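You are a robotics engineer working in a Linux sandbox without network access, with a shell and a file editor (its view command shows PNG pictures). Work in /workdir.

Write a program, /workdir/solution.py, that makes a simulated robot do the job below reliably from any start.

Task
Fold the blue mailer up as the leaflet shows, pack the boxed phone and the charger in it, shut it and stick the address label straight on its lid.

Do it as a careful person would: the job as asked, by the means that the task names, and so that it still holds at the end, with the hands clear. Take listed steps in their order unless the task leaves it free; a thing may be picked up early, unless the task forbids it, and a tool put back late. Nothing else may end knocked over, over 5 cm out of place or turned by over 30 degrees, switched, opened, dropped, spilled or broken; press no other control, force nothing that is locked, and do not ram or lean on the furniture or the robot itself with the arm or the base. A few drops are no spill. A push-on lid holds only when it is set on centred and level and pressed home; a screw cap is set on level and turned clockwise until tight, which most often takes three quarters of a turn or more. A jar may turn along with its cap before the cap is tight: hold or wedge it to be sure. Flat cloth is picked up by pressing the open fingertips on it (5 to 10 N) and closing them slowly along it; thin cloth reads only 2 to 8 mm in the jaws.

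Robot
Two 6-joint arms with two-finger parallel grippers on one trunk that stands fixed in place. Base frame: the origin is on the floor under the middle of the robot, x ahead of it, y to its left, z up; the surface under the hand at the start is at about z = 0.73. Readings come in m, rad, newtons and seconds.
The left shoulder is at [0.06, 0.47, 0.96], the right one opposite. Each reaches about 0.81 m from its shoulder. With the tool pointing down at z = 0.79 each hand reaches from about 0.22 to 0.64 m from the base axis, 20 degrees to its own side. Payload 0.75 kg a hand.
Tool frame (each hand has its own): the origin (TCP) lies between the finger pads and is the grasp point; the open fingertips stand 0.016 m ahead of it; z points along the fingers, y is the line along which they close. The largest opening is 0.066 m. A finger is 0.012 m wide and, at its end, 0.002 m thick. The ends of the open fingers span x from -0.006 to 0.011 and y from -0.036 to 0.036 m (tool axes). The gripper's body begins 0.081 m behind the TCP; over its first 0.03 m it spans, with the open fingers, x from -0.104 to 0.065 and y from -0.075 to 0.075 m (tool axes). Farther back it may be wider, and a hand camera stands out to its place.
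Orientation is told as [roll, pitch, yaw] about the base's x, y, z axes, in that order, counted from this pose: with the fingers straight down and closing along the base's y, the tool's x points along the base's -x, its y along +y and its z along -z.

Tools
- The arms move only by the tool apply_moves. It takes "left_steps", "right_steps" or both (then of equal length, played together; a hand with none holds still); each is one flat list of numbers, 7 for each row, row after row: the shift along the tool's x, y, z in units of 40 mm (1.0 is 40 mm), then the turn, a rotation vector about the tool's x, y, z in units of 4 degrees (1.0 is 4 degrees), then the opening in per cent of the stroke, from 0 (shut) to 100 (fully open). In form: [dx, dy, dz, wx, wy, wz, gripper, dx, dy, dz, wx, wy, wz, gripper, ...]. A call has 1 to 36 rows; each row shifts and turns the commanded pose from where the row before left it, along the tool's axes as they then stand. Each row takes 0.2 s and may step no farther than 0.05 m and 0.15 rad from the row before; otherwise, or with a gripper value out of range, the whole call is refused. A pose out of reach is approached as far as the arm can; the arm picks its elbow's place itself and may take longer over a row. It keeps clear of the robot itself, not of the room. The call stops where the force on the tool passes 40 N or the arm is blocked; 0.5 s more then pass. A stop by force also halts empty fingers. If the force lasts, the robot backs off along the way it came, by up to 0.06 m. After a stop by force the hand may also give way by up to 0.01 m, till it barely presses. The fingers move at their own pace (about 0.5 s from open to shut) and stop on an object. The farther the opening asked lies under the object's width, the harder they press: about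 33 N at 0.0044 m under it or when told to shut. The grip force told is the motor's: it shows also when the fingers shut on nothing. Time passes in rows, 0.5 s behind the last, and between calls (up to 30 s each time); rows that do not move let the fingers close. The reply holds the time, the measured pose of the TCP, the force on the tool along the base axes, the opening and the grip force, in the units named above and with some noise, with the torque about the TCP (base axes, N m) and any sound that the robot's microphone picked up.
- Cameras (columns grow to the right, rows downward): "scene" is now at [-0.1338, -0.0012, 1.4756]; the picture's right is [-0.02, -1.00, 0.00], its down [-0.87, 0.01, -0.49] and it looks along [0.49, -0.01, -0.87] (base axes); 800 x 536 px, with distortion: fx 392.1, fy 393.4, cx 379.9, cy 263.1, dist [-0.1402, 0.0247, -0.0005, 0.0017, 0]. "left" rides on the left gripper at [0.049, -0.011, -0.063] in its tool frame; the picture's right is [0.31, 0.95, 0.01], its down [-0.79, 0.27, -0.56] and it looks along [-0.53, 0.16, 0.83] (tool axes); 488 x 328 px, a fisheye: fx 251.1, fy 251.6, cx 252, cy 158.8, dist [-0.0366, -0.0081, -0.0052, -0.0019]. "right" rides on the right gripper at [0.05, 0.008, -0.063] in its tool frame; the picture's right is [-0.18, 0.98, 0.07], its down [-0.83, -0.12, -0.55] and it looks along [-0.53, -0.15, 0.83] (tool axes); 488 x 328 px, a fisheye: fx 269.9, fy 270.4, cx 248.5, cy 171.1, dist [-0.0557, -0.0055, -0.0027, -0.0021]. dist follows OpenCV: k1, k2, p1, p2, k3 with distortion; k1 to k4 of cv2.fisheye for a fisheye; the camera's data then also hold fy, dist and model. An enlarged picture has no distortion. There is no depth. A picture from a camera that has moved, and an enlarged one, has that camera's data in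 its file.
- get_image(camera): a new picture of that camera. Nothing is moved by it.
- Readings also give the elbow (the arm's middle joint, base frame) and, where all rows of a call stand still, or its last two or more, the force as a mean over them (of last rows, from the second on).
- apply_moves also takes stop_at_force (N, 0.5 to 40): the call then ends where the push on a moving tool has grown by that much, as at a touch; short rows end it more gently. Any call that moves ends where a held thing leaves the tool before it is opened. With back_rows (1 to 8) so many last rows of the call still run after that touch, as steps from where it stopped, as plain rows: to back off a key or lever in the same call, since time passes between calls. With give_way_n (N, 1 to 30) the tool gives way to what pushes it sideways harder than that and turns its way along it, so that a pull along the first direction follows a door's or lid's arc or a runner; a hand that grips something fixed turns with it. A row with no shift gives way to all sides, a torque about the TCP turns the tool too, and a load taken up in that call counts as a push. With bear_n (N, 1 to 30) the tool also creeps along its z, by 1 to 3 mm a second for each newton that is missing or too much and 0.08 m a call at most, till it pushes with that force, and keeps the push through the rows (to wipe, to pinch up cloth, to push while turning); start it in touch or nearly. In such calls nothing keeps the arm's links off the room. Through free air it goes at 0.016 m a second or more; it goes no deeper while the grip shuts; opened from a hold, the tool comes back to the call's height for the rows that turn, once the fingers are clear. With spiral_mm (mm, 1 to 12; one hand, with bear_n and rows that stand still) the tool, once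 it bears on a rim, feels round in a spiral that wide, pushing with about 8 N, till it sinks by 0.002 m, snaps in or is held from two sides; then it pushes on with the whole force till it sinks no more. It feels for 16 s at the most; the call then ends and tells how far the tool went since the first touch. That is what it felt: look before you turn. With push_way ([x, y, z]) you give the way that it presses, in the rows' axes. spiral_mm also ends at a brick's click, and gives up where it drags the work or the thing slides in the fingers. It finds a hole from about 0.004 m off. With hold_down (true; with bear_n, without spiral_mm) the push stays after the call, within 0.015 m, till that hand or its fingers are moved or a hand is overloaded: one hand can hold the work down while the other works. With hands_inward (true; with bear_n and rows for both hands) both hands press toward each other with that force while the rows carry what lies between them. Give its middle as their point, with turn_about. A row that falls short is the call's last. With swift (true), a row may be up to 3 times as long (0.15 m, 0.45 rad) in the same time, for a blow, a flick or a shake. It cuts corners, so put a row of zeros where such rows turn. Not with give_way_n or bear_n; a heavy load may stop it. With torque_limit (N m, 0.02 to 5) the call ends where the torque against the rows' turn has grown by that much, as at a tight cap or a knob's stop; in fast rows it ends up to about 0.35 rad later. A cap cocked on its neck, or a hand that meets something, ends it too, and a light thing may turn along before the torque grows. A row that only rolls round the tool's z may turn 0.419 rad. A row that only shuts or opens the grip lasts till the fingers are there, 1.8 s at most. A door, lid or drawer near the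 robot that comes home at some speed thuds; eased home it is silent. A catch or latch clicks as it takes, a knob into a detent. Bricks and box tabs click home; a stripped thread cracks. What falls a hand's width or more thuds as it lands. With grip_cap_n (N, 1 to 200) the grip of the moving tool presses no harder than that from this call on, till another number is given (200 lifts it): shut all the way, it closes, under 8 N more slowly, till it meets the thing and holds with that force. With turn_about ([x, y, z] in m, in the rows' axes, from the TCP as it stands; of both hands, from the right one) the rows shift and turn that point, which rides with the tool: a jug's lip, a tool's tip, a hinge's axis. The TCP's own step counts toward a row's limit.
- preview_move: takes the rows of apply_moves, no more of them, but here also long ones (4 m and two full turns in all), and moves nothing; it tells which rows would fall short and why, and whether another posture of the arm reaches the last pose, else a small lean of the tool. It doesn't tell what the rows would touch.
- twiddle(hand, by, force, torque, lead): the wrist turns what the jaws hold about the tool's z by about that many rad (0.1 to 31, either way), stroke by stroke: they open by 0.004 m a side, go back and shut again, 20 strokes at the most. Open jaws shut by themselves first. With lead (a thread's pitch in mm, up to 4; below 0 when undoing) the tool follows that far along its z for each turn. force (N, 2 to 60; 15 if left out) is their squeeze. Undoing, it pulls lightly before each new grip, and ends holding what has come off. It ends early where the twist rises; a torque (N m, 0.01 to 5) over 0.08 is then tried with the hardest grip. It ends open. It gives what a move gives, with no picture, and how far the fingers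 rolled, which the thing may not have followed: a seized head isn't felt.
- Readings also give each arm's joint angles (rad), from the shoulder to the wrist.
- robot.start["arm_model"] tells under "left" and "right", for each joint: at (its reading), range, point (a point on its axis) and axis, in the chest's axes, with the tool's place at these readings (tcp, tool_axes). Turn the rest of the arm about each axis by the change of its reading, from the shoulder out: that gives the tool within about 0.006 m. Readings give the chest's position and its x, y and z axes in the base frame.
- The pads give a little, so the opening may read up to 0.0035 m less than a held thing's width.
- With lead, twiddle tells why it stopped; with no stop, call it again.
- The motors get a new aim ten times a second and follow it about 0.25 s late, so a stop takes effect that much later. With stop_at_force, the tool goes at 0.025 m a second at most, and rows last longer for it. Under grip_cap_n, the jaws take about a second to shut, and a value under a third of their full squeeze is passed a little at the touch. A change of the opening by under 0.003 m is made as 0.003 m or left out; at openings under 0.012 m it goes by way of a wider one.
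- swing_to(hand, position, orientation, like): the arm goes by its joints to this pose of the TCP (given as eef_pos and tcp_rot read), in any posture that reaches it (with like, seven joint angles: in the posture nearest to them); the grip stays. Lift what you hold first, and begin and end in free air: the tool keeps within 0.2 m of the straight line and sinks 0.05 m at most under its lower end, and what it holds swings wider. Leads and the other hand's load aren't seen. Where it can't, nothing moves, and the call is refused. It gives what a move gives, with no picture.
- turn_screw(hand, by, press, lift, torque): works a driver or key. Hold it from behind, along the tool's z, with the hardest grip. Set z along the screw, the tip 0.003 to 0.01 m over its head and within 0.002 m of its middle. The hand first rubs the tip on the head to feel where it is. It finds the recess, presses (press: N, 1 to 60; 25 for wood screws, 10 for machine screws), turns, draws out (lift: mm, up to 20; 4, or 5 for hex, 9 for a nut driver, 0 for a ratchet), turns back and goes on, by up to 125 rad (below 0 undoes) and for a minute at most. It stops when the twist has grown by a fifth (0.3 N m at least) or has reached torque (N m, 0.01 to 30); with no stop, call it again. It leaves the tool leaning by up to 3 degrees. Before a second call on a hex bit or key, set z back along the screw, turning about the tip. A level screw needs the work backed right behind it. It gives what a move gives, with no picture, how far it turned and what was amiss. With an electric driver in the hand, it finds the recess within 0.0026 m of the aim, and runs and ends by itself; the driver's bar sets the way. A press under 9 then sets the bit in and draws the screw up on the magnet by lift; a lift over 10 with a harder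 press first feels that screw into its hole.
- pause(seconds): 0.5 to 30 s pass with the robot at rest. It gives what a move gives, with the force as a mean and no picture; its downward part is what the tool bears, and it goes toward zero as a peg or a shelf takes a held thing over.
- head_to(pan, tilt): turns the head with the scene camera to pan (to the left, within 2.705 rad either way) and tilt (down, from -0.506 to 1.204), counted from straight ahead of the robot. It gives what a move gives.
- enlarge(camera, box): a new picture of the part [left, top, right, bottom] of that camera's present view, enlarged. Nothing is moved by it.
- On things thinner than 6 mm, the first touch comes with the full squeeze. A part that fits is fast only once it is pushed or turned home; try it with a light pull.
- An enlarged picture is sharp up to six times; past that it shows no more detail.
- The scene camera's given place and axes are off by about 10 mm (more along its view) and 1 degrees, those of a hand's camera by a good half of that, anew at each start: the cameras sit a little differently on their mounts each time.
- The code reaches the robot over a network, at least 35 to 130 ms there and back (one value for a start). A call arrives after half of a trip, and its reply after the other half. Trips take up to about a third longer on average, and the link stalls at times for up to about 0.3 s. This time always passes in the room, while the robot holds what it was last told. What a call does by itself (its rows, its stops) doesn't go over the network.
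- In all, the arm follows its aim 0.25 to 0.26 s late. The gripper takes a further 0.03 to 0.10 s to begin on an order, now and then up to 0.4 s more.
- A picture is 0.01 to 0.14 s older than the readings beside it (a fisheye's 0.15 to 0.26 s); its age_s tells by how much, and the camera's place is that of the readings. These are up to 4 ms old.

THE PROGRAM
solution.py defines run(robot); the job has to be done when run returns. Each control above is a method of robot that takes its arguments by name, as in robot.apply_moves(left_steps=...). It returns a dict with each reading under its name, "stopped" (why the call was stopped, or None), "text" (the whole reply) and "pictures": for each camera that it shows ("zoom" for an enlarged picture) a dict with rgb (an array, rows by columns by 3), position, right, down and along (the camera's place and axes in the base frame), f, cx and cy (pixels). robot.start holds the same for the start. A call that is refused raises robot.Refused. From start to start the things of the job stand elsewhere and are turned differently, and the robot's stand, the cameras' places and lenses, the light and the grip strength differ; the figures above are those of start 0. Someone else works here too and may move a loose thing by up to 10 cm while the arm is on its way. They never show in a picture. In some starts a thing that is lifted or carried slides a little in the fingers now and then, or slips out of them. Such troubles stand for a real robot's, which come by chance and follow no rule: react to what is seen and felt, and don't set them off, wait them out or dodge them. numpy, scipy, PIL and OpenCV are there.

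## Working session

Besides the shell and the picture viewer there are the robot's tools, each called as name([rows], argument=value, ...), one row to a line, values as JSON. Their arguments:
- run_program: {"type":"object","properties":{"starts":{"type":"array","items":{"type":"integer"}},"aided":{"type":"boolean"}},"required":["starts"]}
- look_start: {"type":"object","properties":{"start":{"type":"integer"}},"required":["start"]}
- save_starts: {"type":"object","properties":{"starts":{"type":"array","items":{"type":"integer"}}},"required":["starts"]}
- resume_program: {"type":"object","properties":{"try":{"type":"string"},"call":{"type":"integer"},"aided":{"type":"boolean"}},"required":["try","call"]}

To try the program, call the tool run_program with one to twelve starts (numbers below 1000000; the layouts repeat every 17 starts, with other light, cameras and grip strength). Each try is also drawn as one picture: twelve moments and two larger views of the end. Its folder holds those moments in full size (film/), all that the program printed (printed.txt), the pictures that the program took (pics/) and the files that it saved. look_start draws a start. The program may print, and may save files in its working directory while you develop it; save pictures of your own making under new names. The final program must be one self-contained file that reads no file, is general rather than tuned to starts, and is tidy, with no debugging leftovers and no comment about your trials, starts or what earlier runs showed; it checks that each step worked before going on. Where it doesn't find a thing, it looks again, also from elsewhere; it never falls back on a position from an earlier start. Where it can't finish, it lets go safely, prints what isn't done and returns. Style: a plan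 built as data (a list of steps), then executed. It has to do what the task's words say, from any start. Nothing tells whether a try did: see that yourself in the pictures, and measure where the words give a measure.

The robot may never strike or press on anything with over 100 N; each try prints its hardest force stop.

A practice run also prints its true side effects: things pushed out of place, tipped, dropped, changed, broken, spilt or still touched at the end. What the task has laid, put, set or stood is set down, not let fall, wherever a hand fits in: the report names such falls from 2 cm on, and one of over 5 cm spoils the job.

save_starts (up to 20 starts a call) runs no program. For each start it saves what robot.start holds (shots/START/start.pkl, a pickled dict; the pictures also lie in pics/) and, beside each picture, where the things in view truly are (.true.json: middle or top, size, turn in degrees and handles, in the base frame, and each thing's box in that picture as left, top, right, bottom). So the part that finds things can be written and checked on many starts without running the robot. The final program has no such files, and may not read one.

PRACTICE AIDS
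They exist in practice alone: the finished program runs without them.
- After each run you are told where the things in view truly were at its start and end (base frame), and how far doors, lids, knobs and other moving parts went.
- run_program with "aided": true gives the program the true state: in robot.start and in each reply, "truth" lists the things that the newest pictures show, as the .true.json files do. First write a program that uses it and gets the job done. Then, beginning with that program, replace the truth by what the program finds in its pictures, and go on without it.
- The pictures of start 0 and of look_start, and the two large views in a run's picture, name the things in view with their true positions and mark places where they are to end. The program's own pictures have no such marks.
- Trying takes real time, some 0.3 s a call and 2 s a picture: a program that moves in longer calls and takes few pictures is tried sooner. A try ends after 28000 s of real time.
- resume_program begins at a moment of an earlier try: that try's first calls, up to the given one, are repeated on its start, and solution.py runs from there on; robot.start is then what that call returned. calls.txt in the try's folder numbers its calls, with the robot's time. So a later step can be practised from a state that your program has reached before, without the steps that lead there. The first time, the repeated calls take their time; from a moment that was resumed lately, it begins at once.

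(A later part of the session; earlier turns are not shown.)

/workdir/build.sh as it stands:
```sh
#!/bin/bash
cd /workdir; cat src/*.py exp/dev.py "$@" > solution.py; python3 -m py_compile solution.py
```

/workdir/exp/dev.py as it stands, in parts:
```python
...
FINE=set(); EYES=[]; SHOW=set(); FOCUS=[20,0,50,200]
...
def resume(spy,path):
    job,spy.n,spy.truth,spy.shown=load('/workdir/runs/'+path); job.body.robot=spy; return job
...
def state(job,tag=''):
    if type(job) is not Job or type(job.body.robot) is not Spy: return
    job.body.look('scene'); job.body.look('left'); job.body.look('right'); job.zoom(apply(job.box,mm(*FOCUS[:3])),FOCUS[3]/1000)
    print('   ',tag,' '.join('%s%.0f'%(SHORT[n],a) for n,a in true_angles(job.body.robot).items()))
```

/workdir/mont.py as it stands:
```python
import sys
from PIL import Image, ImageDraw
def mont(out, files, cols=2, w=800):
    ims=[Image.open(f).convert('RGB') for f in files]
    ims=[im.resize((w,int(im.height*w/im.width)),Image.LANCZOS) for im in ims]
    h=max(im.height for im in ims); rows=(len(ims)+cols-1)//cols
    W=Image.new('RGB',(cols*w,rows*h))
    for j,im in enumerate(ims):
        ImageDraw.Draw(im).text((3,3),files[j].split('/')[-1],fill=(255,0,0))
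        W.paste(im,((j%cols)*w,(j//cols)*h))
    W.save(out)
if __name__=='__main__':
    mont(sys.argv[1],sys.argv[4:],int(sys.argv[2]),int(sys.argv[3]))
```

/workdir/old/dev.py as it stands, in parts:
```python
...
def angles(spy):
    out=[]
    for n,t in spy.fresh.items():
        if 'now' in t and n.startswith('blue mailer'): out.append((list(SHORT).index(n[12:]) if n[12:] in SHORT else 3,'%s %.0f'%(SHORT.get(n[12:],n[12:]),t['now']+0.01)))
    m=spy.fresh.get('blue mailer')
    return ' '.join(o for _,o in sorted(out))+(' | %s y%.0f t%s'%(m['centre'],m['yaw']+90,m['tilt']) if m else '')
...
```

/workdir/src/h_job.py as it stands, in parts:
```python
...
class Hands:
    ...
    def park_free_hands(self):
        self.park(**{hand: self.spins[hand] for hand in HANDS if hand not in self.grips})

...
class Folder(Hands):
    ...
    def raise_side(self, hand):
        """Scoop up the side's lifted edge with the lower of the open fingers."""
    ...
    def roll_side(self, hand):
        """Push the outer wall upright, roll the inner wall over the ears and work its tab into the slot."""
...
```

```bash
cd /workdir && cat src/i_plan.py exp/truth.py exp/dev.py; cat last.sh log.sh show.sh ed
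```

```text
class Rehearsal(Packer):
    """Goes through steps without moving, and notes where the hands and the card would be, in the mailer's frame."""

    def __init__(self, job, steps):
        super().__init__(copy.copy(job.body))
        self.body.arms = copy.deepcopy(job.body.arms)
        self.box, self.angles = flat_pose(0.34, 0, job.box[2, 3], 0), dict(job.angles)
        self.poses, self.points = {hand: [] for hand in HANDS}, [card_points(self.angles)]
        for hand, arm in self.body.arms.items():
            arm.goal, arm.adrift = self.rest_aim(hand), False
            self.go(hand, arm.goal)
        self.move_mailer(self.box @ pose(p=mm(0, 1, 0)))
        for step in steps:
            step.action(self, *step.arguments)
            self.park_free_hands()
            self.angles.update(step.expected())
            self.points.append(card_points(self.angles))
        if self.angles["flap"] < 45:
            self.move_mailer(self.box @ pose(p=mm(0, 1, 0)))
        points = np.vstack(self.points)
        points = points[points[:, 2].argsort()]
        self.points = points[np.unique(np.round(points[:, :2] / 0.008), axis=0, return_index=True)[1]]

    def play(self, paths, **options):
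        for aims in self.body.waypoints(paths, 0.03, 0):
            for hand, aim in zip(paths, aims):
                self.body.arms[hand].goal, self.body.arms[hand].opening = aim, aim.opening
                self.poses[hand].append(inv(self.box) @ aim.T)
                self.points.append(apply(self.poses[hand][-1], wireframe(hand_parts(hand, aim.opening), 5)))

    def wait(self, seconds):
        pass

    def gripped(self, hand, what, low=1, high=4):
        return (low + high) / 2

    def pick(self, name):
        return 55

    def slipped(self, name):
        return 0

    def peel(self):
        return 109

    def straightened(self, frame):
        return frame

    def margins(self, box, obstacles):
        """The room (about mm) that joints and obstacles would leave with the mailer at this pose."""
        margins = [1000 * block.clearance(apply(box, self.points)).min() - 5 for block in obstacles]
        above = self.points[self.points[:, 2] > 0.02]
        margins.append(1000 * PLATFORM.clearance(apply(box, above)).min() - 2)
        for hand, poses in self.poses.items():
            q = inverse(hand, box @ np.array(poses[::3]))
            margins += [140 * (1.17 - q[:, 1].max()), 70 * (q[:, 2].min() - 0.5), 140 * (q[:, 4].min() - 0.26),
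                        140 * (3.0 - np.abs(q[:, 3::2]).max())]
        return np.array(margins)


def card_points(angles):
    return np.vstack([np.linspace(face, np.roll(face, 1, 0), 8).reshape(-1, 3)
                      for face in (slab(name, angles)[0] for name in PANELS)])


class Job(Packer):
    """Looks, chooses where to work, and carries out and checks the steps."""

    def survey(self):
        """Find the blank, and calibrate the arms and cameras on pictures of it."""
        body = self.body
        for hand in HANDS:
            body.swing(hand, self.aside(hand))
        body.call("head_to", pan=0, tilt=0.95)
        self.wide = body.look("scene")
        blank, share = find_blank(self.wide, 0.73)
        view = self.zoom(apply(blank, mm(60, 0, 0)), 0.29)
        sightings = [(view, match_blank(view, blank))]
        if share < 0.5 or sightings[0][1] is None:
            raise Trouble("the flat mailer isn't in sight")
        blank = calibrate(body, sightings, blank)[0]
        middle = flat_pose(np.clip(blank[0, 3], 0.3, 0.36), np.clip(blank[1, 3], -0.05, 0.05), blank[2, 3], 0)
        for *tip, azimuth, tilt, spin in VIEWPOINTS:
            self.play({hand: [self.at(hand, tip, lean(azimuth, tilt, spin), 66, frame=middle)] for hand in HANDS}, rest=2)
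            for hand in HANDS:
                body.arms[hand].learn_lag(body.reply)
                view = body.look(hand)
                edges = match_blank(view, blank)
                sightings += [(view, edges)] if edges else []
        blank, error = calibrate(body, sightings, blank)
        if error > 1.2 or min(sum(view.camera == hand for view, _ in sightings) for hand in HANDS) < 4:
            raise Trouble("the pictures of the flat mailer don't agree")
        self.box = blank
        self.play({hand: [Aim(self.aside(hand))] for hand in HANDS})
        for name in (PHONE, CHARGER, LABEL):
            self.locate(name)

    def aside(self, hand):
        return pose(DOWN, (0.26, 0.42 * SIDE[hand], 0.99))

    def zoom(self, middle, half):
        pixel = self.wide.project(middle)
        half = np.array([1, 0.67]) * half * self.wide.f[0] / np.linalg.norm(middle - self.wide.T[:3, 3])
        pixel = np.clip(pixel, half, self.wide.size - half)
        return self.body.look("scene", [*pixel - half, *pixel + half])

    def stays(self, name, camera):
        """Look at a thing anew, and tell whether it is still where it was."""
        before = self.things[name].T
        self.locate(name, camera)
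        after = self.things[name].T
        return np.linalg.norm(after[:2, 3] - before[:2, 3]) < 0.012 and abs(wrap(2 * (yaw_of(after) - yaw_of(before)))) < 0.4

    def work_pose(self, rehearsal, box, angles, enough=6):
        """The pose for the mailer, within an unhindered push from this one, that leaves the rehearsed steps most room."""
        def cost(T):
            lack = np.maximum(24 - rehearsal.margins(T, obstacles), 0)
            return np.sqrt((lack ** 2).sum()) + 12 * abs(yaw_of(T)) + 30 * np.linalg.norm(T[:3, 3] - box[:3, 3])

        def unhindered(T):
            room = [min(block.clearance(apply(blend(box, T, s), card)).min() for block in obstacles[1:])
                    for s in np.linspace(0, 1, 8)]
            return min(room) > min(0.008, room[0] - 0.002)

        obstacles, card = [BACKDROP, self.things[LABEL], feeder_of(self.things[LABEL])], card_points(angles)
        best = np.array([0.35, 0.03, 0])
        for pitch, count in ((0.025, 4), (0.01, 2), (0.004, 1)):
            near = best + pitch * np.array(list(product(range(-count, count + 1), repeat=3))) * [1, 1, 5]
            poses = sorted([box] + [flat_pose(x, y, box[2, 3], yaw) for x, y, yaw in near], key=cost)
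            goal = next(filter(unhindered, poses))
            best = np.array([*goal[:2, 3], yaw_of(goal)])
        room = [rehearsal.margins(T, obstacles).min() for T in (box, goal)]
        return box if room[0] > min(enough, room[1] - 4) else goal

    def make_room(self, steps):
        """Move the mailer to a good place for a whole stage, or again when it has drifted into a tight one."""
        for enough in (6 if steps in PLAN else -1, 1):
            if self.angles["flap"] > 45:
                return
            goal = self.work_pose(Rehearsal(self, steps), self.box, self.angles, enough)
            if goal is self.box:
                return
            self.move_mailer(goal)
            self.park_free_hands()
            self.see()

    def swept(self):
        """The points near the table that the card and the hands will pass in the course of the job."""
        ahead, points = copy.copy(self), []
        for steps in PLAN:
            rehearsal = Rehearsal(ahead, steps)
            goal = self.work_pose(rehearsal, ahead.box, ahead.angles)
            points += [apply(blend(ahead.box, goal, s), card_points(ahead.angles)) for s in np.linspace(0.2, 1, 5)]
            points.append(apply(goal, rehearsal.points))
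            ahead.box, ahead.angles = goal, rehearsal.angles
        points = np.vstack(points)
        points = points[points[:, 2] < self.box[2, 3] + 0.03]
        return np.unique(np.round(points / 0.006) * 0.006 * [1, 1, 0], axis=0)

    def clear_table(self):
        """Slide the phone and the charger out of the way of the folding and into easy reach."""
        def lack(name, shift):
            thing, other = self.things[name], self.things[CHARGER if name == PHONE else PHONE]
            way = [thing._replace(T=pose(p=s * shift) @ thing.T) for s in np.linspace(0, 1, 6)]
            passing = [block.clearance(np.vstack([blank, other.points()]) * [1, 1, 0]).min() for block in way]
            (near, _, _), (far, left, _) = way[-1].points().min(0), way[-1].points().max(0)
            return np.maximum([0.014 - way[-1].clearance(swept).min(),
                               0.035 - way[-1].clearance(other.points() * [1, 1, 0]).min(),
                               np.linalg.norm((way[-1].T[:3, 3] - shoulder("left"))[:2]) - 0.56,
                               3 * (min(0.006, passing[0] - 0.001) - min(passing)),
                               min(0.22 - near, -shift[0]), NEAREST - way[-1].T[0, 3], min(far - 0.58, shift[0]), min(left - 0.46, shift[1])], 0).sum()

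        swept, blank = self.swept(), apply(self.box, card_points(self.angles))
        shifts = [mm(x, y, 0) for x in range(-165, 166, 15) for y in range(-45, 256, 15)]
        for name in sorted((PHONE, CHARGER), key=lambda name: -self.things[name].T[1, 3]) * 2:
            now = lack(name, np.zeros(3))
            if now > 0.005:
                shift = min(shifts, key=lambda shift: lack(name, shift) + 0.02 * np.linalg.norm(shift))
                if lack(name, shift) < now - 0.004:
                    self.slide(name, self.things[name].T[:3, 3] + shift + 0.006 * unit(shift))
                    self.go("left", Aim(self.aside("left")))
                    self.locate(name)

    def stand_clear(self):
        """Let go of everything safely and bring the hands to rest."""
        for hand in HANDS:
            if self.grips.get(hand) in (PHONE, CHARGER):
                self.set_down(hand)
        for hand in HANDS:
            if not np.allclose(self.body.arms[hand].goal.T, self.rest_aim(hand).T, atol=0.03):
                self.release(hand, min(66, 1000 * self.body.reply[hand + "_grip_width"] + 14))
        self.park(**self.spins)

    def set_down(self, hand):
        T = self.body.arms[hand].goal.T
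        try:
            self.go(hand, Aim(pose(p=(self.box[2, 3] + TIP + 0.004 - T[2, 3]) * EZ) @ T), step=5, stop_at_force=12)
        except Trouble:
            self.body.resync(hand)

    def done(self, step):
        if callable(step.goal):
            return step.goal(self, *step.arguments)
        return all(low <= self.angles[name] <= high for name, (low, _, high) in step.goal.items())

    def carry_out(self, step, following):
        for attempt in range(4):
            if self.done(step):
                return
            try:
                self.make_room([step] + following)
                step.action(self, *step.arguments)
                self.park_free_hands()
            except Trouble as trouble:
                print(f"{step.name}: {trouble}")
                self.stand_clear()
            self.angles.update(step.expected())
            self.see(*step.expected())
        if not self.done(step):
            raise Trouble("it didn't work in four tries")


class Step(namedtuple("Step", "name action arguments goal")):
    """The goal is a check, or gives for some creases the least, the usual and the greatest angle afterwards."""

    def expected(self):
        return {} if callable(self.goal) else {name: usual for name, (_, usual, _) in self.goal.items()}


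VIEWPOINTS = [(50, 150, 170, 0, 10, 180), (70, 150, 115, 0, 25, 180), (20, 170, 110, 90, 5, 140),
              (40, 140, 130, 180, 25, 100), (80, 150, 105, 0, 0, 80), (40, 150, 120, 180, 25, 30),
              (0, 140, 110, 30, 30, 90), (0, 130, 120, 100, 15, 200)]

# The steps of one stage are done with the mailer in one place.
PLAN = [
    [Step("lift the edge of a wing", Job.prise_wing, (), {"left wing": (7, 11, 40)}),
     Step("raise the back wall", Job.raise_back, (), {"back": (38, 50, 100)})],
    [Step("lift the edge of the front wall", Job.prise_front, (), {"front": (8, 13, 100)}),
     Step("fold the front wall up", Job.fold_front, (), {"front": (76, 85, 105)}),
     Step("fold the back wall up", Job.fold_back, (), {"back": (70, 80, 100)}),
     *[Step(f"fold the {hand} {wall} ear in", action, (hand,), {f"{hand} {wall} ear": (78, 90, 115)})
       for wall, action in (("back", Job.fold_back_ear), ("front", Job.fold_front_ear)) for hand in HANDS]],
    [Step("bend the lid back", Job.open_lid_wide, (), {"lid": (-55, -34, -26)})],
    *[[Step(f"crease the {hand} side wall", Job.crease_side, (hand,), {hand + " outer": (6, 11, 95)}),
       Step(f"raise the {hand} side wall", Job.raise_side, (hand,), {hand + " outer": (20, 29, 95)}),
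       Step(f"roll and lock the {hand} side wall", Job.roll_side, (hand,),
            {hand + " outer": (85, 90, 95), hand + " inner": (174, 180, 186)})] for hand in HANDS[::-1]],
    [Step("pack the boxed phone", Job.pack, (PHONE, 3), lambda job, *a: job.packed(*a)),
     Step("pack the charger", Job.pack, (CHARGER, 20), lambda job, *a: job.packed(*a))],
    [Step("fold the tuck flap", Job.fold_flap, (), {"flap": (62, 75, 110)}),
     *[Step(f"fold the {hand} wing", Job.fold_wing, (hand,), {hand + " wing": (84, 92, 120)}) for hand in HANDS[::-1]],
     Step("shut the lid", Job.shut_lid, (), {"lid": (86, 90, 96), "flap": (80, 90, 110)}),
     Step("stick the address label on", Job.lay_label, (), lambda job: job.labelled())]]
def hands_now(job): return {h:(job.body.where(h),job.body.reply[h+'_grip_width']) for h in HANDS}
def true_thing(job,name):
    t=job.body.robot.truth[name]; s=np.array(t['size'])
    if name==LABEL: return Block(flat_pose(*t['centre'][:2],job.box[2,3]+FEEDER_HEIGHT,np.radians(t['yaw']+90)),mm(76,56,0))
    return Block(flat_pose(*t['centre'][:2],job.box[2,3]+s[2],np.radians(t['yaw'])),s)
def _see(job,*names):
    v=job.zoom(apply(job.box,mm(60,0,40)),0.27)
    for n in PANELS:
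        if n!='floor' and n not in true_angles(job.body.robot) and (n in names or n.replace('top','inner') in names): job.zoom(apply(job.box,slab(n,job.angles).mean((0,1))),0.045)
    B,A=true_state(job)
    old=dict(job.body.robot.shown)
    for h in HANDS: old[h+' inner']=old.get(h+' inner',0)+old.pop(h+' top',0)
    job.angles.update({n:a for n,a in old.items() if n in PANELS})
    dump(dict(view=small(v),box=job.box,angles=dict(job.angles),names=names,B=B,A=A,hands=hands_now(job),truth=job.body.robot.fresh),'see_%03d.pkl'%job.body.robot.n)
    job.angles.update(A); job.box=job.box if B is None else B
    print('#%d see'%job.body.robot.n,{n:A.get(n) and round(A[n]) for n in names},changes(job.body.robot))
def snap(job,kind,name,v): dump(dict(view=small(v),box=job.box,name=name,things=dict(job.things),hands=hands_now(job),truth=job.body.robot.truth),'%s_%03d.pkl'%(kind,job.body.robot.n))
def _locate(job,name,camera='scene'):
    if camera=='scene':
        snap(job,'area',name,job.zoom(np.array([0.42,-0.3 if name==LABEL else 0.27,0.75]),0.33))
        v=job.zoom(true_thing(job,name).T[:3,3],0.12)
    else: v=job.body.look(camera)
    snap(job,'thing',name,v); job.things[name]=true_thing(job,name); print('#%d locate'%job.body.robot.n,name,changes(job.body.robot))
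def _slipped(job,name):
    snap(job,'held',name,job.body.look('left')); snap(job,'held',name,job.zoom(apply(job.box,mm(0,0,85)),0.12))
    return 1000*apply(inv(job.box),job.body.robot.truth[name]['centre'])[1]
def _packed(job,name,level):
    snap(job,'packed',name,job.zoom(apply(job.box,mm(0,0,30)),0.12))
    return np.abs(apply(inv(job.box),job.body.robot.truth[name]['centre'])).max()<0.04
def _straightened(job,frame):
    snap(job,'held',LABEL,job.zoom(apply(frame,mm(0,0,35)),0.1)); return frame
def _labelled(job):
    snap(job,'packed',LABEL,job.zoom(apply(job.box,mm(0,0,60)),0.12))
    return np.abs(apply(inv(job.box),job.body.robot.truth[LABEL]['centre'])[:2]).max()<0.04
Job.see,Job.locate,Job.slipped,Job.packed,Job.straightened,Job.labelled=_see,_locate,_slipped,_packed,_straightened,_labelled


import pickle, sys, os, traceback, time
np.set_printoptions(suppress=True, linewidth=220, precision=1)
LONG={'front':'front wall','back':'back wall','lid':'lid','flap':'tuck flap'}; SHORT={'front':'F','back':'B','lid':'L','flap':'T'}
for _s in HANDS:
    for _a,_b,_c in (('front ear','front ear','fe'),('back ear','back ear','be'),('outer','outer wall','o'),('top','wall top','t'),('inner','inner wall','i'),('wing','lid wing','w')):
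        LONG[_s+' '+_a]=_s+' '+_b; SHORT[_s+' '+_a]=_s[0]+_c
class Spy:
    def __init__(s,robot): s.r=robot; s.start=robot.start; s.Refused=robot.Refused; s.n=0; s.truth={}; s.fresh={}; s.shown={}; s.note(robot.start)
    def note(s,r):
        for t in r.get('truth') or []: s.truth[t['name']]=t; s.fresh[t['name']]=t
        f=s.fresh; m=f.get('blue mailer'); P='blue mailer '
        if m and r.get('truth'):
            X=rot_z(np.radians(m['yaw']+90))[:,0]
            for par,ch,sg in (('back wall','back ear',1),('front wall','front ear',-1),('lid','lid wing',1)):
                for h in HANDS:
                    c=f.get(P+h+' '+ch)
                    if c and P+par not in f and (par!='lid' or P+'back wall' in f):
                        a=np.array(c['axis'])*SIDE[h]; a=np.degrees(np.arctan2(sg*a[2],a@X)); a=(a+90)%360-90
                        f[P+par]={'now':a-(f[P+'back wall']['now'] if par=='lid' else 0)}
    def __getattr__(s,name):
        def f(**k):
            s.n+=1
            if name not in('get_image','enlarge'): s.fresh={}
            r=getattr(s.r,name)(**k); s.note(r)
            if r.get('stopped'): print('   STOP',s.n,r['stopped'][:160])
            for line in r['text'].split('\n'):
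                key=line.split(':')[0]
                if name not in('get_image','enlarge') and not key.startswith(('left_','right_','left joints','right joints','chest','head pan','stopped','stops so')) and key!='t': print('   TEXT',s.n,line[:200])
            return r
        return f
def true_angles(spy): return {n:spy.fresh['blue mailer '+l]['now'] for n,l in LONG.items() if 'blue mailer '+l in spy.fresh}
def true_state(job):
    f=job.body.robot.fresh; P=[]; A=true_angles(job.body.robot); B=None
    for h in HANDS:
        t=A.pop(h+' top',None); i=A.pop(h+' inner',None)
        if t is not None and i is not None: A[h+' inner']=t+i
    for n in ('front','back','left outer','right outer'):
        t=f.get('blue mailer '+LONG[n])
        if t and 'pivot' in t: P.append((PANELS[n][1],t['pivot']))
    m=f.get('blue mailer')
    if m: P.append((np.zeros(3),m['centre']))
    if m or len(P)>1:
        yaw=np.radians(m['yaw']+90) if m else yaw_of(job.box); a,b=map(np.array,zip(*P))
        x=least_squares(lambda x:np.r_[(apply(flat_pose(x[0],x[1],0,x[2]),a)-b)[:,:2].ravel(),(x[2]-yaw)*(0.057 if m else 1e-4)],[0.3,0,yaw]).x
        B=flat_pose(x[0],x[1],job.box[2,3],x[2])
    return B,A
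def changes(spy):
    out=''
    for n,a in true_angles(spy).items():
        if abs(a-spy.shown.get(n,0))>=1.5: spy.shown[n]=a; out+=' %s%.0f'%(SHORT[n],a+.01)
    for n,k in (('blue mailer','box'),(PHONE,'ph'),(CHARGER,'ch'),(LABEL,'lab'),('label feeder','feed')):
        m=spy.fresh.get(n)
        if m:
            v=np.array([*np.array(m['centre'])*1000,m['yaw']+90*(k in('box','lab')),m['tilt']])
            if np.abs(v-spy.shown.get(k,0)).max()>=2: spy.shown[k]=v; out+=' %s(%.0f %.0f %.0f y%.0f t%.0f)'%(k,*v)
    return out
FINE=set(); EYES=[]; SHOW=set(); FOCUS=[20,0,50,200]
def ints(v): return ' '.join('%d'%round(x) for x in v)
def _trace(self,paths,step=30,_play=Hands.play,**o):
    f=sys._getframe(1)
    while f.f_code.co_name=='go': f=f.f_back
    if f.f_code.co_name in FINE and len(paths)==1:
        (h,path),=paths.items()
        for a in path: _trace(self,{h:[a]},step,**o)
        return
    try:
        _play(self,paths,step,**o)
        if f.f_code.co_name=='_trace' or f.f_code.co_name in SHOW: self.zoom(apply(self.box,mm(*FOCUS[:3])),FOCUS[3]/1000); [self.body.look(h) for h in EYES]
    finally:
        b=self.body; B=self.box if self.box is not None else np.eye(4); s=''
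        for h in paths:
            a=paths[h][-1]; p=apply(inv(B)@b.where(h),a.at)*1000
            if f.f_code.co_name!='park': s+=' %s[%s] e[%s] F[%s] g%.1f'%(h[0].upper(),ints(p),ints(p-apply(inv(B)@a.T,a.at)*1000),ints(np.array(b.reply[h+'_force'])@B[:3,:3]),b.reply[h+'_grip_width']*1000)
        print('#%d %s%s |%s'%(b.robot.n,f.f_code.co_name,s,changes(b.robot)))
class _P(pickle.Pickler):
    def persistent_id(s,o):
        if isinstance(o,type) and globals().get(o.__name__) is o and o.__module__==Spy.__module__: return o.__name__
class _U(pickle.Unpickler):
    def persistent_load(s,n): return globals()[n]
def dump(o,path):
    with open(path,'wb') as f: _P(f).dump(o)
def load(path): return _U(open(path,'rb')).load()
def small(v): v=copy.copy(v); v.rgb=v.rgb.astype(np.uint8); return v
def save(job,name):
    r=job.body.robot; job.body.robot=None; rep=job.body.reply; job.body.reply={k:v for k,v in rep.items() if k!='pictures'}
    w=job.wide; job.wide=copy.copy(w); job.wide.rgb=None
    dump((job,r.n,r.truth,r.shown),'ck_%s.pkl'%name); job.body.robot=r; job.wide=w; job.body.reply=rep
def resume(spy,path):
    job,spy.n,spy.truth,spy.shown=load('/workdir/runs/'+path); job.body.robot=spy; return job
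STEPS=[(s,st[i+1:]) for st in PLAN for i,s in enumerate(st)]
def steps(job,first=0,last=99):
    for k,(s,rest) in list(enumerate(STEPS))[first:last+1]:
        save(job,k); print('STEP',k,s.name,'call',job.body.robot.n,'t',round(job.body.reply['t'])); job.carry_out(s,rest)
    save(job,k+1); print('END',k+1,'call',job.body.robot.n,'t',round(job.body.reply['t']))
def run(robot):
    sys.stdout=open('out.txt','w',buffering=1); Hands.play=_trace
    try: main(Spy(robot))
    except Exception: traceback.print_exc(file=sys.stdout)
def dbg(job,*a):
    if type(job) is Job and type(job.body.robot) is Spy: print('   ',*a)
def state(job,tag=''):
    if type(job) is not Job or type(job.body.robot) is not Spy: return
    job.body.look('scene'); job.body.look('left'); job.body.look('right'); job.zoom(apply(job.box,mm(*FOCUS[:3])),FOCUS[3]/1000)
    print('   ',tag,' '.join('%s%.0f'%(SHORT[n],a) for n,a in true_angles(job.body.robot).items()))
#!/bin/bash
cd /workdir; d=$(ls -dt runs/* | head -1); echo $d; cat $d/out.txt | cut -c1-${1:-230}
#!/bin/bash
# log.sh RUN from to : trace lines between calls
cd /workdir; awk -v a=$2 -v b=$3 '/^#/{n=substr($1,2)+0} n>=a&&n<=b' runs/$1*/out.txt | grep -v "^#[0-9]* park |$" | cut -c1-${4:-170}
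#!/bin/bash
cd /workdir; ./last.sh $3; d=$(ls -dt runs/* | head -1); python3 mont.py pics/m.png ${2:-3} $((1500/${2:-3})) $(ls $d/pics/*.png | tail -${1:-3})
#!/bin/bash
cd /workdir; (echo "from sub import sub"; cat) | python3 -
```

resume_program(try="059_start14", call=246, aided=true)

```text
start 14: the program ran to its end; ended at 747 s after 68 calls; force stops 0; side effects: post box is still touched; post box right front ear is still touched; post box left back ear is still touched; picture: runs/064_start14/film.png
truly, at the start (base frame, m): blue mailer middle [0.358, 0.063, 0.735], turned -126.0 degrees; boxed phone middle [0.635, 0.186, 0.742], turned -1.0 degrees; blue mailer inside top [0.361, 0.06, 0.737], turned -126.0 degrees; charger middle [0.524, 0.381, 0.742], turned 104.0 degrees; address label middle [0.478, -0.389, 0.809], turned -79.0 degrees; blue mailer front wall middle [0.293, 0.11, 0.735], turned to 0.0 degrees (shut 90.0, open 0.0); blue mailer right outer wall middle [0.285, -0.037, 0.735], turned to -0.0 degrees (shut 90.0, open 0.0); blue mailer left front ear middle [0.36, 0.201, 0.735], turned to -0.0 degrees (shut 90.0, open 0.0); blue mailer right wall top middle [0.266, -0.063, 0.735], turned to -0.0 degrees (shut 90.0, open 0.0); blue mailer right inner wall middle [0.247, -0.089, 0.735], turned to -0.0 degrees (shut 90.0, open 0.0); blue mailer right back ear middle [0.356, -0.075, 0.735], turned to 0.0 degrees (shut 90.0, open 0.0); blue mailer right front ear middle [0.227, 0.019, 0.735], turned to -0.0 degrees (shut 90.0, open 0.0); blue mailer left outer wall middle [0.43, 0.162, 0.735], turned to -0.0 degrees (shut 90.0, open 0.0); blue mailer left wall top middle [0.45, 0.189, 0.735], turned to -0.0 degrees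 (shut 90.0, open 0.0); blue mailer left inner wall middle [0.469, 0.215, 0.735], turned to -0.0 degrees (shut 90.0, open 0.0); blue mailer back wall middle [0.423, 0.015, 0.735], turned to -0.0 degrees (shut 90.0, open 0.0)
truly, at the end (base frame, m): blue mailer middle [0.358, 0.045, 0.737], turned -97.0 degrees; boxed phone middle [0.579, 0.278, 0.742], turned -1.0 degrees; blue mailer inside top [0.362, 0.044, 0.738], turned -97.0 degrees; charger middle [0.524, 0.381, 0.742], turned 104.0 degrees; address label middle [0.478, -0.389, 0.809], turned -79.0 degrees; blue mailer right front ear middle [0.312, -0.041, 0.77], turned to 86.2 degrees (shut 90.0, open 0.0); blue mailer left back ear middle [0.397, 0.131, 0.764], turned to 89.7 degrees (shut 90.0, open 0.0); blue mailer right outer wall middle [0.344, -0.073, 0.753], turned to 29.9 degrees (shut 90.0, open 0.0); blue mailer left outer wall middle [0.372, 0.167, 0.735], turned to 0.9 degrees (shut 90.0, open 0.0); blue mailer left front ear middle [0.333, 0.138, 0.768], turned to 91.0 degrees (shut 90.0, open 0.0); blue mailer right back ear middle [0.376, -0.049, 0.766], turned to 84.6 degrees (shut 90.0, open 0.0); blue mailer right wall top middle [0.341, -0.101, 0.77], turned to 1.2 degrees (shut 90.0, open 0.0); blue mailer left wall top middle [0.375, 0.2, 0.735], turned to 0.2 degrees (shut 90.0, open 0.0); blue mailer right inner wall middle [0.338, -0.128, 0.788], turned to 1.2 degrees (shut 90.0, open 0.0); blue mailer left inner wall middle [0.379, 0.231, 0.735], turned to -0.0 degrees (shut 90.0, open 0.0); blue mailer back wall middle [0.409, 0.039, 0.766], turned to 89.8 degrees (shut 90.0, open 0.0)
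truly, parts that move: blue mailer front wall turns from 90 (shut) to 0 (open) degrees: 0 at the start, 0 to 78.1 on the way, 77.9 at the end; blue mailer right outer wall turns from 90 (shut) to 0 (open) degrees: -0 at the start, -0 to 79.1 on the way, 29.9 at the end; blue mailer left front ear turns from 90 (shut) to 0 (open) degrees: -0 at the start, -0 to 91 on the way, 91 at the end; blue mailer right wall top turns from 90 (shut) to 0 (open) degrees: -0 at the start, -0 to 7 on the way, 1.2 at the end; blue mailer right inner wall turns from 90 (shut) to 0 (open) degrees: -0 at the start, -0 to 6.2 on the way, 1.2 at the end; blue mailer right back ear turns from 90 (shut) to 0 (open) degrees: 0 at the start, 0 to 84.7 on the way, 84.6 at the end; blue mailer right front ear turns from 90 (shut) to 0 (open) degrees: -0 at the start, -0 to 86.4 on the way, 86.2 at the end; blue mailer left outer wall turns from 90 (shut) to 0 (open) degrees: -0 at the start, -0 to 0.9 on the way, 0.9 at the end
```

```bash
cd /workdir && ./last.sh 170; ls runs/064_start14/pics | wc -l
```

```text
runs/064_start14
#247 park |
#248 raise_side R[-22 -227 13] e[-2 -4 -1] F[-1 -1 2] g64.0 |
#249 raise_side R[-23 -208 3] e[-3 -4 -1] F[-2 -3 2] g64.0 |
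#250 raise_side R[-22 -103 105] e[-2 -4 -2] F[-3 -6 0] g64.0 | rfe86 ro79 rt7 ri6
#251 raise_side R[-22 -217 111] e[-2 -5 -2] F[0 1 -3] g64.0 | rt1 ri1
#252 park |
#254 see {'right outer': None} 
#257 _trace R[-23 -160 140] e[-5 -3 -1] F[-2 -4 1] g0.0 |
#260 _trace R[-23 -130 76] e[-3 -3 -1] F[-2 -4 2] g0.0 | ro40
#263 _trace R[-24 -114 77] e[-4 -1 0] F[-3 -4 0] g0.0 |
#266 _trace R[-23 -104 79] e[-3 -2 0] F[-3 -4 0] g0.0 |
#269 _trace R[-24 -85 83] e[-5 1 -1] F[-2 -4 2] g30.0 |
#272 _trace R[-23 -81 81] e[-6 -1 -1] F[-3 -5 2] g34.0 |
#275 _trace R[-23 -77 77] e[-7 -3 -3] F[-3 -3 1] g38.0 |
#278 _trace R[-22 -73 72] e[-7 -3 -4] F[-3 -5 2] g38.0 |
#281 _trace R[-20 -70 66] e[-5 -4 -5] F[-2 -5 1] g38.0 |
#284 _trace R[-19 -68 60] e[-5 -5 -5] F[-2 -5 0] g35.2 |
#287 _trace R[-18 -69 51] e[-4 -7 -8] F[-2 -6 0] g35.2 |
#290 _trace R[-17 -67 43] e[-4 -7 -8] F[-2 -6 1] g35.2 |
#293 _trace R[-15 -67 36] e[-3 -8 -7] F[-2 -5 1] g35.2 |
#296 _trace R[-14 -70 28] e[-3 -8 -7] F[-1 -6 1] g35.2 |
#299 _trace R[-11 -72 22] e[-1 -6 -4] F[-1 -1 1] g32.0 |
#302 _trace R[-9 -79 17] e[0 -6 -5] F[2 5 -3] g23.2 |
#305 _trace R[-9 -87 17] e[0 -5 -4] F[3 7 -2] g14.0 |
#308 _trace R[-9 -91 22] e[-1 -1 2] F[2 6 -3] g24.0 |
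#311 _trace R[-9 -93 11] e[-2 -3 0] F[-2 -2 4] g24.0 | ro22
#314 _trace R[-8 -89 14] e[-1 1 2] F[2 4 -4] g2.0 | ro30 box(358 45 737 y-7 t1)
Traceback (most recent call last):
  File "solution.py", line 1656, in run
    try: main(Spy(robot))
         ~~~~^^^^^^^^^^^^
  File "solution.py", line 1700, in main
    job=resume(robot,'059_start14/ck_11.pkl'); FINE.update(['roll_side']); FOCUS[:]=[0,-120,60,160]; job.raise_side('right'); job.park_free_hands(); job.see('right outer'
                                                                                                                                                                          
  File "solution.py", line 1083, in roll_side
    self.gripped(hand, "rolled wall", 6, 12)
    ~~~~~~~~~~~~^^^^^^^^^^^^^^^^^^^^^^^^^^^^
  File "solution.py", line 729, in gripped
    raise Trouble(f"the {hand} hand has no hold on the {what}")
<run_path>.Trouble: the right hand has no hold on the rolled wall
86
```

```bash
cd /workdir && ls runs/064_start14/pics | head -30; python3 mont.py pics/m.png 3 500 $(ls runs/064_start14/pics/*.png | head -9)
```

```text
295_zoom.json
295_zoom.png
302_zoom.json
302_zoom.png
303_zoom.json
303_zoom.png
305_zoom.json
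305_zoom.png
306_left.json
306_left.png
308_zoom.json
308_zoom.png
309_left.json
309_left.png
311_zoom.json
311_zoom.png
312_left.json
312_left.png
314_zoom.json
314_zoom.png
315_left.json
315_left.png
317_zoom.json
317_zoom.png
318_left.json
318_left.png
320_zoom.json
320_zoom.png
321_left.json
321_left.png
```

View /workdir/pics/m.png

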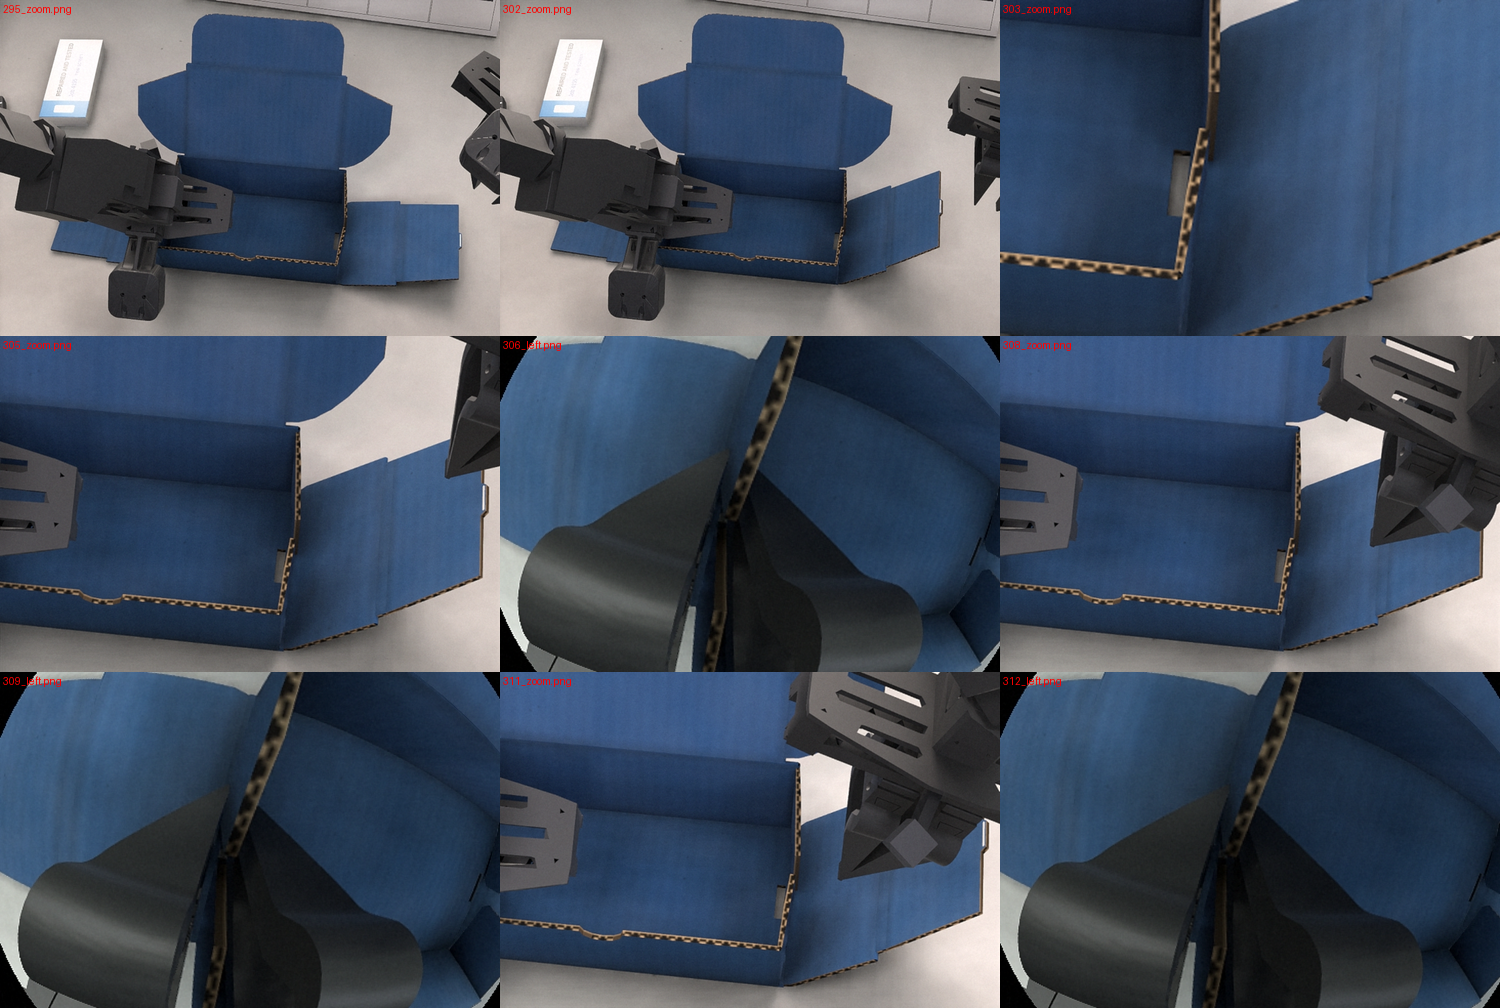

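```bash
cd /workdir && cat > exp/r.py <<'EOF'
def main(robot):
    job=resume(robot,'059_start14/ck_11.pkl'); FINE.update(['roll_side']); FOCUS[:]=[0,-120,60,160]; job.raise_side('right'); job.park_free_hands(); job.angles['right outer']=40; FOCUS[:]=[0,-80,60,130]; job.roll_side('right'); state(job)
EOF
./build.sh exp/truth.py exp/r.py
```

```text
(no output)
```

resume_program(try="059_start14", call=246, aided=true)

```text
start 14: the program ran to its end; ended at 774 s after 94 calls; force stops 0; side effects: post box is still touched; post box left back ear is still touched; picture: runs/065_start14/film.png
truly, at the start (base frame, m): blue mailer middle [0.358, 0.063, 0.735], turned -126.0 degrees; boxed phone middle [0.635, 0.186, 0.742], turned -1.0 degrees; blue mailer inside top [0.361, 0.06, 0.737], turned -126.0 degrees; charger middle [0.524, 0.381, 0.742], turned 104.0 degrees; address label middle [0.478, -0.389, 0.809], turned -79.0 degrees; blue mailer front wall middle [0.293, 0.11, 0.735], turned to 0.0 degrees (shut 90.0, open 0.0); blue mailer right outer wall middle [0.285, -0.037, 0.735], turned to -0.0 degrees (shut 90.0, open 0.0); blue mailer left front ear middle [0.36, 0.201, 0.735], turned to -0.0 degrees (shut 90.0, open 0.0); blue mailer right wall top middle [0.266, -0.063, 0.735], turned to -0.0 degrees (shut 90.0, open 0.0); blue mailer right inner wall middle [0.247, -0.089, 0.735], turned to -0.0 degrees (shut 90.0, open 0.0); blue mailer right back ear middle [0.356, -0.075, 0.735], turned to 0.0 degrees (shut 90.0, open 0.0); blue mailer right front ear middle [0.227, 0.019, 0.735], turned to -0.0 degrees (shut 90.0, open 0.0); blue mailer left outer wall middle [0.43, 0.162, 0.735], turned to -0.0 degrees (shut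 90.0, open 0.0); blue mailer left wall top middle [0.45, 0.189, 0.735], turned to -0.0 degrees (shut 90.0, open 0.0); blue mailer left inner wall middle [0.469, 0.215, 0.735], turned to -0.0 degrees (shut 90.0, open 0.0); blue mailer back wall middle [0.423, 0.015, 0.735], turned to -0.0 degrees (shut 90.0, open 0.0)
truly, at the end (base frame, m): blue mailer middle [0.356, 0.043, 0.735], turned -97.0 degrees; boxed phone middle [0.579, 0.278, 0.742], turned -1.0 degrees; blue mailer inside top [0.36, 0.042, 0.737], turned -97.0 degrees; charger middle [0.524, 0.381, 0.742], turned 104.0 degrees; blue mailer left back ear middle [0.396, 0.129, 0.764], turned to 89.4 degrees (shut 90.0, open 0.0); blue mailer left outer wall middle [0.371, 0.165, 0.736], turned to 0.8 degrees (shut 90.0, open 0.0); blue mailer left front ear middle [0.332, 0.136, 0.767], turned to 90.8 degrees (shut 90.0, open 0.0); blue mailer right inner wall middle [0.343, -0.059, 0.799], turned to 66.6 degrees (shut 90.0, open 0.0); blue mailer right front ear middle [0.31, -0.043, 0.768], turned to 87.8 degrees (shut 90.0, open 0.0); blue mailer right wall top middle [0.34, -0.086, 0.786], turned to 40.9 degrees (shut 90.0, open 0.0); blue mailer left wall top middle [0.375, 0.197, 0.736], turned to 0.2 degrees (shut 90.0, open 0.0); blue mailer right outer wall middle [0.342, -0.068, 0.759], turned to 51.9 degrees (shut 90.0, open 0.0); blue mailer right back ear middle [0.373, -0.051, 0.764], turned to 86.1 degrees (shut 90.0, open 0.0); blue mailer left inner wall middle [0.379, 0.229, 0.737], turned to -0.0 degrees (shut 90.0, open 0.0); blue mailer back wall middle [0.407, 0.036, 0.765], turned to 89.7 degrees (shut 90.0, open 0.0); blue mailer right lid wing middle [0.42, -0.069, 0.838], turned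 to 8.5 degrees (shut 90.0, open 0.0)
truly, parts that move: blue mailer front wall turns from 90 (shut) to 0 (open) degrees: 0 at the start, 0 to 81.3 on the way, 80.7 at the end; blue mailer right outer wall turns from 90 (shut) to 0 (open) degrees: -0 at the start, -0 to 90.5 on the way, 51.9 at the end; blue mailer left front ear turns from 90 (shut) to 0 (open) degrees: -0 at the start, -0 to 91 on the way, 90.8 at the end; blue mailer right wall top turns from 90 (shut) to 0 (open) degrees: -0 at the start, -0 to 75.8 on the way, 40.9 at the end; blue mailer right inner wall turns from 90 (shut) to 0 (open) degrees: -0 at the start, -0 to 113.9 on the way, 66.6 at the end; blue mailer right back ear turns from 90 (shut) to 0 (open) degrees: 0 at the start, 0 to 90.3 on the way, 86.1 at the end; blue mailer right front ear turns from 90 (shut) to 0 (open) degrees: -0 at the start, -0 to 97 on the way, 87.8 at the end; blue mailer left outer wall turns from 90 (shut) to 0 (open) degrees: -0 at the start, -0 to 0.9 on the way, 0.8 at the end
```

```bash
cd /workdir && ./last.sh 150
```

```text
runs/065_start14
#247 park |
#248 raise_side R[-23 -227 13] e[-3 -4 -1] F[-2 -3 3] g64.0 |
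#249 raise_side R[-24 -208 3] e[-4 -5 -1] F[-1 -2 3] g64.0 |
#250 raise_side R[-22 -103 104] e[-2 -4 -3] F[-3 -5 0] g64.0 | rfe86 ro79 rt7 ri6
#251 raise_side R[-22 -217 110] e[-2 -5 -3] F[0 0 -4] g64.0 | rt1 ri1
#252 park |
#254 _trace R[-17 -232 87] e[0 -1 1] F[1 1 2] g0.0 |
#256 _trace R[-24 -186 32] e[-4 -3 -2] F[-2 -3 2] g0.0 | ro40
#258 _trace R[-24 -171 33] e[-4 -2 -1] F[-2 -2 2] g0.0 |
#260 _trace R[-24 -156 51] e[-4 -2 -2] F[0 -1 -3] g0.0 | ro50
#262 _trace R[-24 -141 65] e[-4 -2 -1] F[1 -1 -3] g0.0 | rbe87 ro60
#264 _trace R[-23 -124 75] e[-3 -2 1] F[-3 -5 2] g0.0 | ro70 rt4 ri3
#266 _trace R[-23 -106 79] e[-3 -3 0] F[-3 -5 1] g0.0 | rbe89 ro80
#268 _trace R[-23 -88 83] e[-5 -2 0] F[-2 -6 1] g29.6 | rfe90 rbe90 ro90 rt8 ri5
#270 _trace R[-23 -83 81] e[-5 -3 -2] F[-2 -10 2] g33.2 | rt16 ri10
#272 _trace R[-23 -78 77] e[-6 -3 -3] F[-3 -8 2] g36.8 | rt32
#274 _trace R[-22 -74 73] e[-6 -4 -3] F[-4 -7 4] g39.6 | rt46
#276 _trace R[-22 -70 69] e[-7 -4 -2] F[-4 -8 3] g39.2 | F78 rfe93 rt59 ri13
#278 _trace R[-19 -66 64] e[-5 -2 -1] F[-5 -7 5] g36.4 | rfe95 rt70 ri18
#280 _trace R[-19 -66 57] e[-6 -4 -2] F[-4 -5 6] g33.6 | rfe97 rt76 ri34
#282 _trace R[-17 -64 49] e[-4 -4 -2] F[-2 -4 4] g36.8 | ri53
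#284 _trace R[-15 -63 41] e[-3 -3 -2] F[-3 -4 4] g36.8 | rfe94 rt74 ri66
#286 _trace R[-14 -66 32] e[-3 -5 -3] F[-2 -4 4] g34.0 | rfe89 ro88 ri80
#288 _trace R[-11 -68 25] e[-1 -2 -2] F[-1 2 3] g31.2 | rt72 ri88
#290 _trace R[-10 -74 21] e[-1 -1 -1] F[1 8 0] g23.6 | ri98
#292 _trace R[-10 -80 20] e[-2 1 0] F[2 9 -2] g15.2 | rt70 ri107
#294 _trace R[-10 -89 22] e[-2 1 2] F[4 7 -4] g24.0 | rt67 ri106
#296 _trace R[-9 -91 11] e[-3 -1 0] F[-1 1 4] g24.0 | ri110
#298 _trace R[-9 -89 13] e[-2 1 1] F[0 8 -4] g8.0 | F80 ro90 ri114 box(357 43 737 y-6 t1)
#300 _trace R[-11 -90 10] e[-3 0 -6] F[-2 -5 13] g11.2 | lbe89 ri112 box(357 43 735 y-7 t0)
#302 _trace R[-11 -90 10] e[-3 0 -6] F[-2 -5 13] g11.2 |
#304 _trace R[-11 -90 10] e[-3 0 -6] F[-2 -5 14] g11.6 |
#306 _trace R[-11 -89 9] e[-3 1 -7] F[5 14 10] g8.0 |
     F81 B90 lfe91 lbe89 lo1 lt0 li-0 rfe90 rbe90 ro90 rt67 ri113
#312 _trace R[-12 -90 9] e[-4 0 -7] F[0 -6 12] g11.6 | rt71 ri110
#314 _trace R[-12 -90 9] e[-4 0 -7] F[-2 -4 14] g11.6 |
#316 _trace R[-12 -91 9] e[-4 -1 -7] F[-2 -3 12] g11.6 |
#318 _trace R[-12 -89 8] e[-4 1 -8] F[6 16 7] g8.0 | rt69 ri111
     F81 B90 lfe91 lbe89 lo1 lt0 li-0 rfe90 rbe90 ro90 rt69 ri111
#324 _trace R[-13 -91 8] e[-5 -1 -8] F[-3 -5 12] g11.2 | rt73 ri108
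#326 _trace R[-13 -91 7] e[-5 -1 -9] F[-2 -4 12] g11.6 | box(355 43 735 y-7 t0)
#328 _trace R[-13 -91 7] e[-5 -1 -9] F[-2 -4 12] g11.6 |
#330 _trace R[-13 -89 6] e[-5 1 -10] F[6 16 6] g8.0 | rt71 ri109
     F81 B90 lfe91 lbe89 lo1 lt0 li-0 rfe90 rbe90 ro90 rt71 ri109
#335 release R[-5 -87 19] e[0 3 3] F[2 6 -3] g24.0 | rt63 ri105
#336 release R[-23 -92 84] e[-2 -2 -1] F[0 1 -4] g24.0 | F78 rbe86 ro52 rt41 ri67
     F78 B90 L-35 lfe91 lbe89 lo1 lt0 li-0 rfe88 rbe86 ro52 rt41 ri67 rw8
```

```bash
cd /workdir && for s in 5 8 13 14; do echo == $s; grep -E "fold_front |STEP (3|4) |swing_back" runs/059_start$s/out.txt | cut -c1-140; done; ls runs/059_start14 | head -50 | tr '\n' ' '
```

```text
== 5
== 8
#74 swing_back L[78 110 123] e[1 0 0] F[-2 -3 2] g1.8 | B70 L11 lw-1 box(309 -1 728 y4 t0)
#77 swing_back L[-6 110 116] e[0 0 3] F[1 -1 0] g1.8 | B110 lw-9 box(307 0 730 y2 t1)
#79 swing_back L[114 109 110] e[1 0 0] F[4 -1 -6] g1.8 | B57 L1 lw11 box(312 0 728 y3 t0)
STEP 3 fold the front wall up call 103 t 207
#107 fold_front L[-115 42 24] e[0 0 0] F[1 -2 4] g64.8 |
#108 fold_front L[-115 43 3] e[-1 1 0] F[-2 3 2] g64.8 |
#109 fold_front L[-14 44 31] e[3 2 3] F[-7 9 14] g29.9 | F140 lfe-9 rfe-9 ro0 box(384 32 728 y5 t0)
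#111 fold_front L[-65 43 41] e[-1 1 -2] F[-2 3 -2] g29.2 | F85 lfe-4 rfe-4
STEP 4 fold the back wall up call 115 t 249
#123 swing_back L[59 110 123] e[-1 0 -3] F[5 -3 -5] g1.8 | B86 L3 lw0
#126 swing_back L[-49 108 76] e[4 -1 5] F[3 0 0] g1.8 | B140 L15 lbe-4 lw-16 box(382 33 730 y6 t2)
#128 swing_back L[59 110 123] e[1 0 -3] F[-4 2 2] g1.8 | B86 L2 lbe-1 lw1 box(383 35 729 y4 t0)
== 13
#82 swing_back L[78 107 127] e[1 -3 4] F[-2 -3 5] g1.7 | B67 L12 lw-1 box(309 -45 721 y3 t0)
#85 swing_back L[-4 106 122] e[1 -4 10] F[1 0 2] g1.7 | B102 L19 lw-7 box(306 -43 721 y0 t0)
#87 swing_back L[114 108 110] e[1 -1 0] F[3 -2 -4] g1.7 | B51 L7 lw11 box(308 -43 722 y3 t1)
STEP 3 fold the front wall up call 159 t 339
#170 fold_front L[-117 44 23] e[-2 2 -2] F[0 0 2] g65.6 |
#171 fold_front L[-115 42 3] e[-1 0 0] F[-2 4 3] g65.6 |
#172 fold_front L[-17 44 31] e[0 2 3] F[-11 10 15] g30.9 | F142 lfe-12 rfe-12 box(391 -13 721 y5 t0)
#174 fold_front L[-64 42 43] e[0 0 0] F[-2 4 1] g29.9 | F87
STEP 4 fold the back wall up call 178 t 404
#186 swing_back L[60 110 127] e[0 0 2] F[4 -2 -4] g1.7 | B79 L9 lw1
#189 swing_back L[-49 106 78] e[3 -3 7] F[3 0 0] g2.0 | B138 L17 lbe-3 lw-15 box(393 -17 721 y3 t0)
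#191 swing_back L[58 110 128] e[0 0 2] F[-4 1 6] g1.7 | B82 L6 lbe-1 lo2 lw4 box(386 -12 724 y1 t2)
== 14
#74 swing_back L[77 108 123] e[0 -2 0] F[-2 -4 4] g2.0 | B69 L11 lw-3 box(314 32 735 y-3 t0)
#77 swing_back L[-4 108 117] e[1 -1 5] F[2 0 3] g2.0 | B107 L15 lfe2 lo2 lw-10 box(312 35 738 y-5 t2)
#79 swing_back L[115 111 109] e[2 1 -1] F[4 -1 -4] g1.6 | B55 L3 lw10 box(315 36 735 y-4 t0)
STEP 3 fold the front wall up call 113 t 248
#117 fold_front L[-113 43 26] e[1 1 -2] F[2 0 2] g64.8 |
#118 fold_front L[-114 46 0] e[-1 4 -3] F[-2 7 7] g64.8 |
#119 fold_front L[-21 41 34] e[-3 -1 6] F[-14 13 20] g31.6 | F131 ro0 box(384 -3 735 y6 t0)
#121 fold_front L[-63 42 42] e[1 0 -1] F[-2 6 1] g30.0 | F78
STEP 4 fold the back wall up call 125 t 292
#133 swing_back L[58 108 124] e[-2 -2 -2] F[6 -8 -6] g1.6 | B85 L5 lw-1
#136 swing_back L[-47 108 74] e[5 -1 3] F[3 -2 -1] g1.6 | B138 L16 lbe-3 lw-17 box(383 0 736 y5 t1)
#138 swing_back L[60 111 123] e[2 1 -2] F[-2 3 5] g1.6 | B82 L5 lbe-1 lw0 box(379 1 736 y5 t0)
area_031.pkl area_033.pkl area_035.pkl area_044.pkl calls.txt ck_0.pkl ck_1.pkl ck_10.pkl ck_11.pkl ck_2.pkl ck_3.pkl ck_4.pkl ck_5.pkl ck_6.pkl ck_7.pkl ck_8.pkl ck_9.pkl ck_cal.pkl film film.png out.txt pics printed.txt see_047.pkl see_054.pkl see_067.pkl see_084.pkl see_091.pkl see_102.pkl see_113.pkl see_125.pkl see_143.pkl see_155.pkl see_166.pkl see_177.pkl see_188.pkl see_195.pkl see_215.pkl see_224.pkl see_246.pkl see_258.pkl see_282.pkl see_306.pkl see_315.pkl see_339.pkl solution.py thing_032.pkl thing_034.pkl thing_036.pkl thing_038.pkl 
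```

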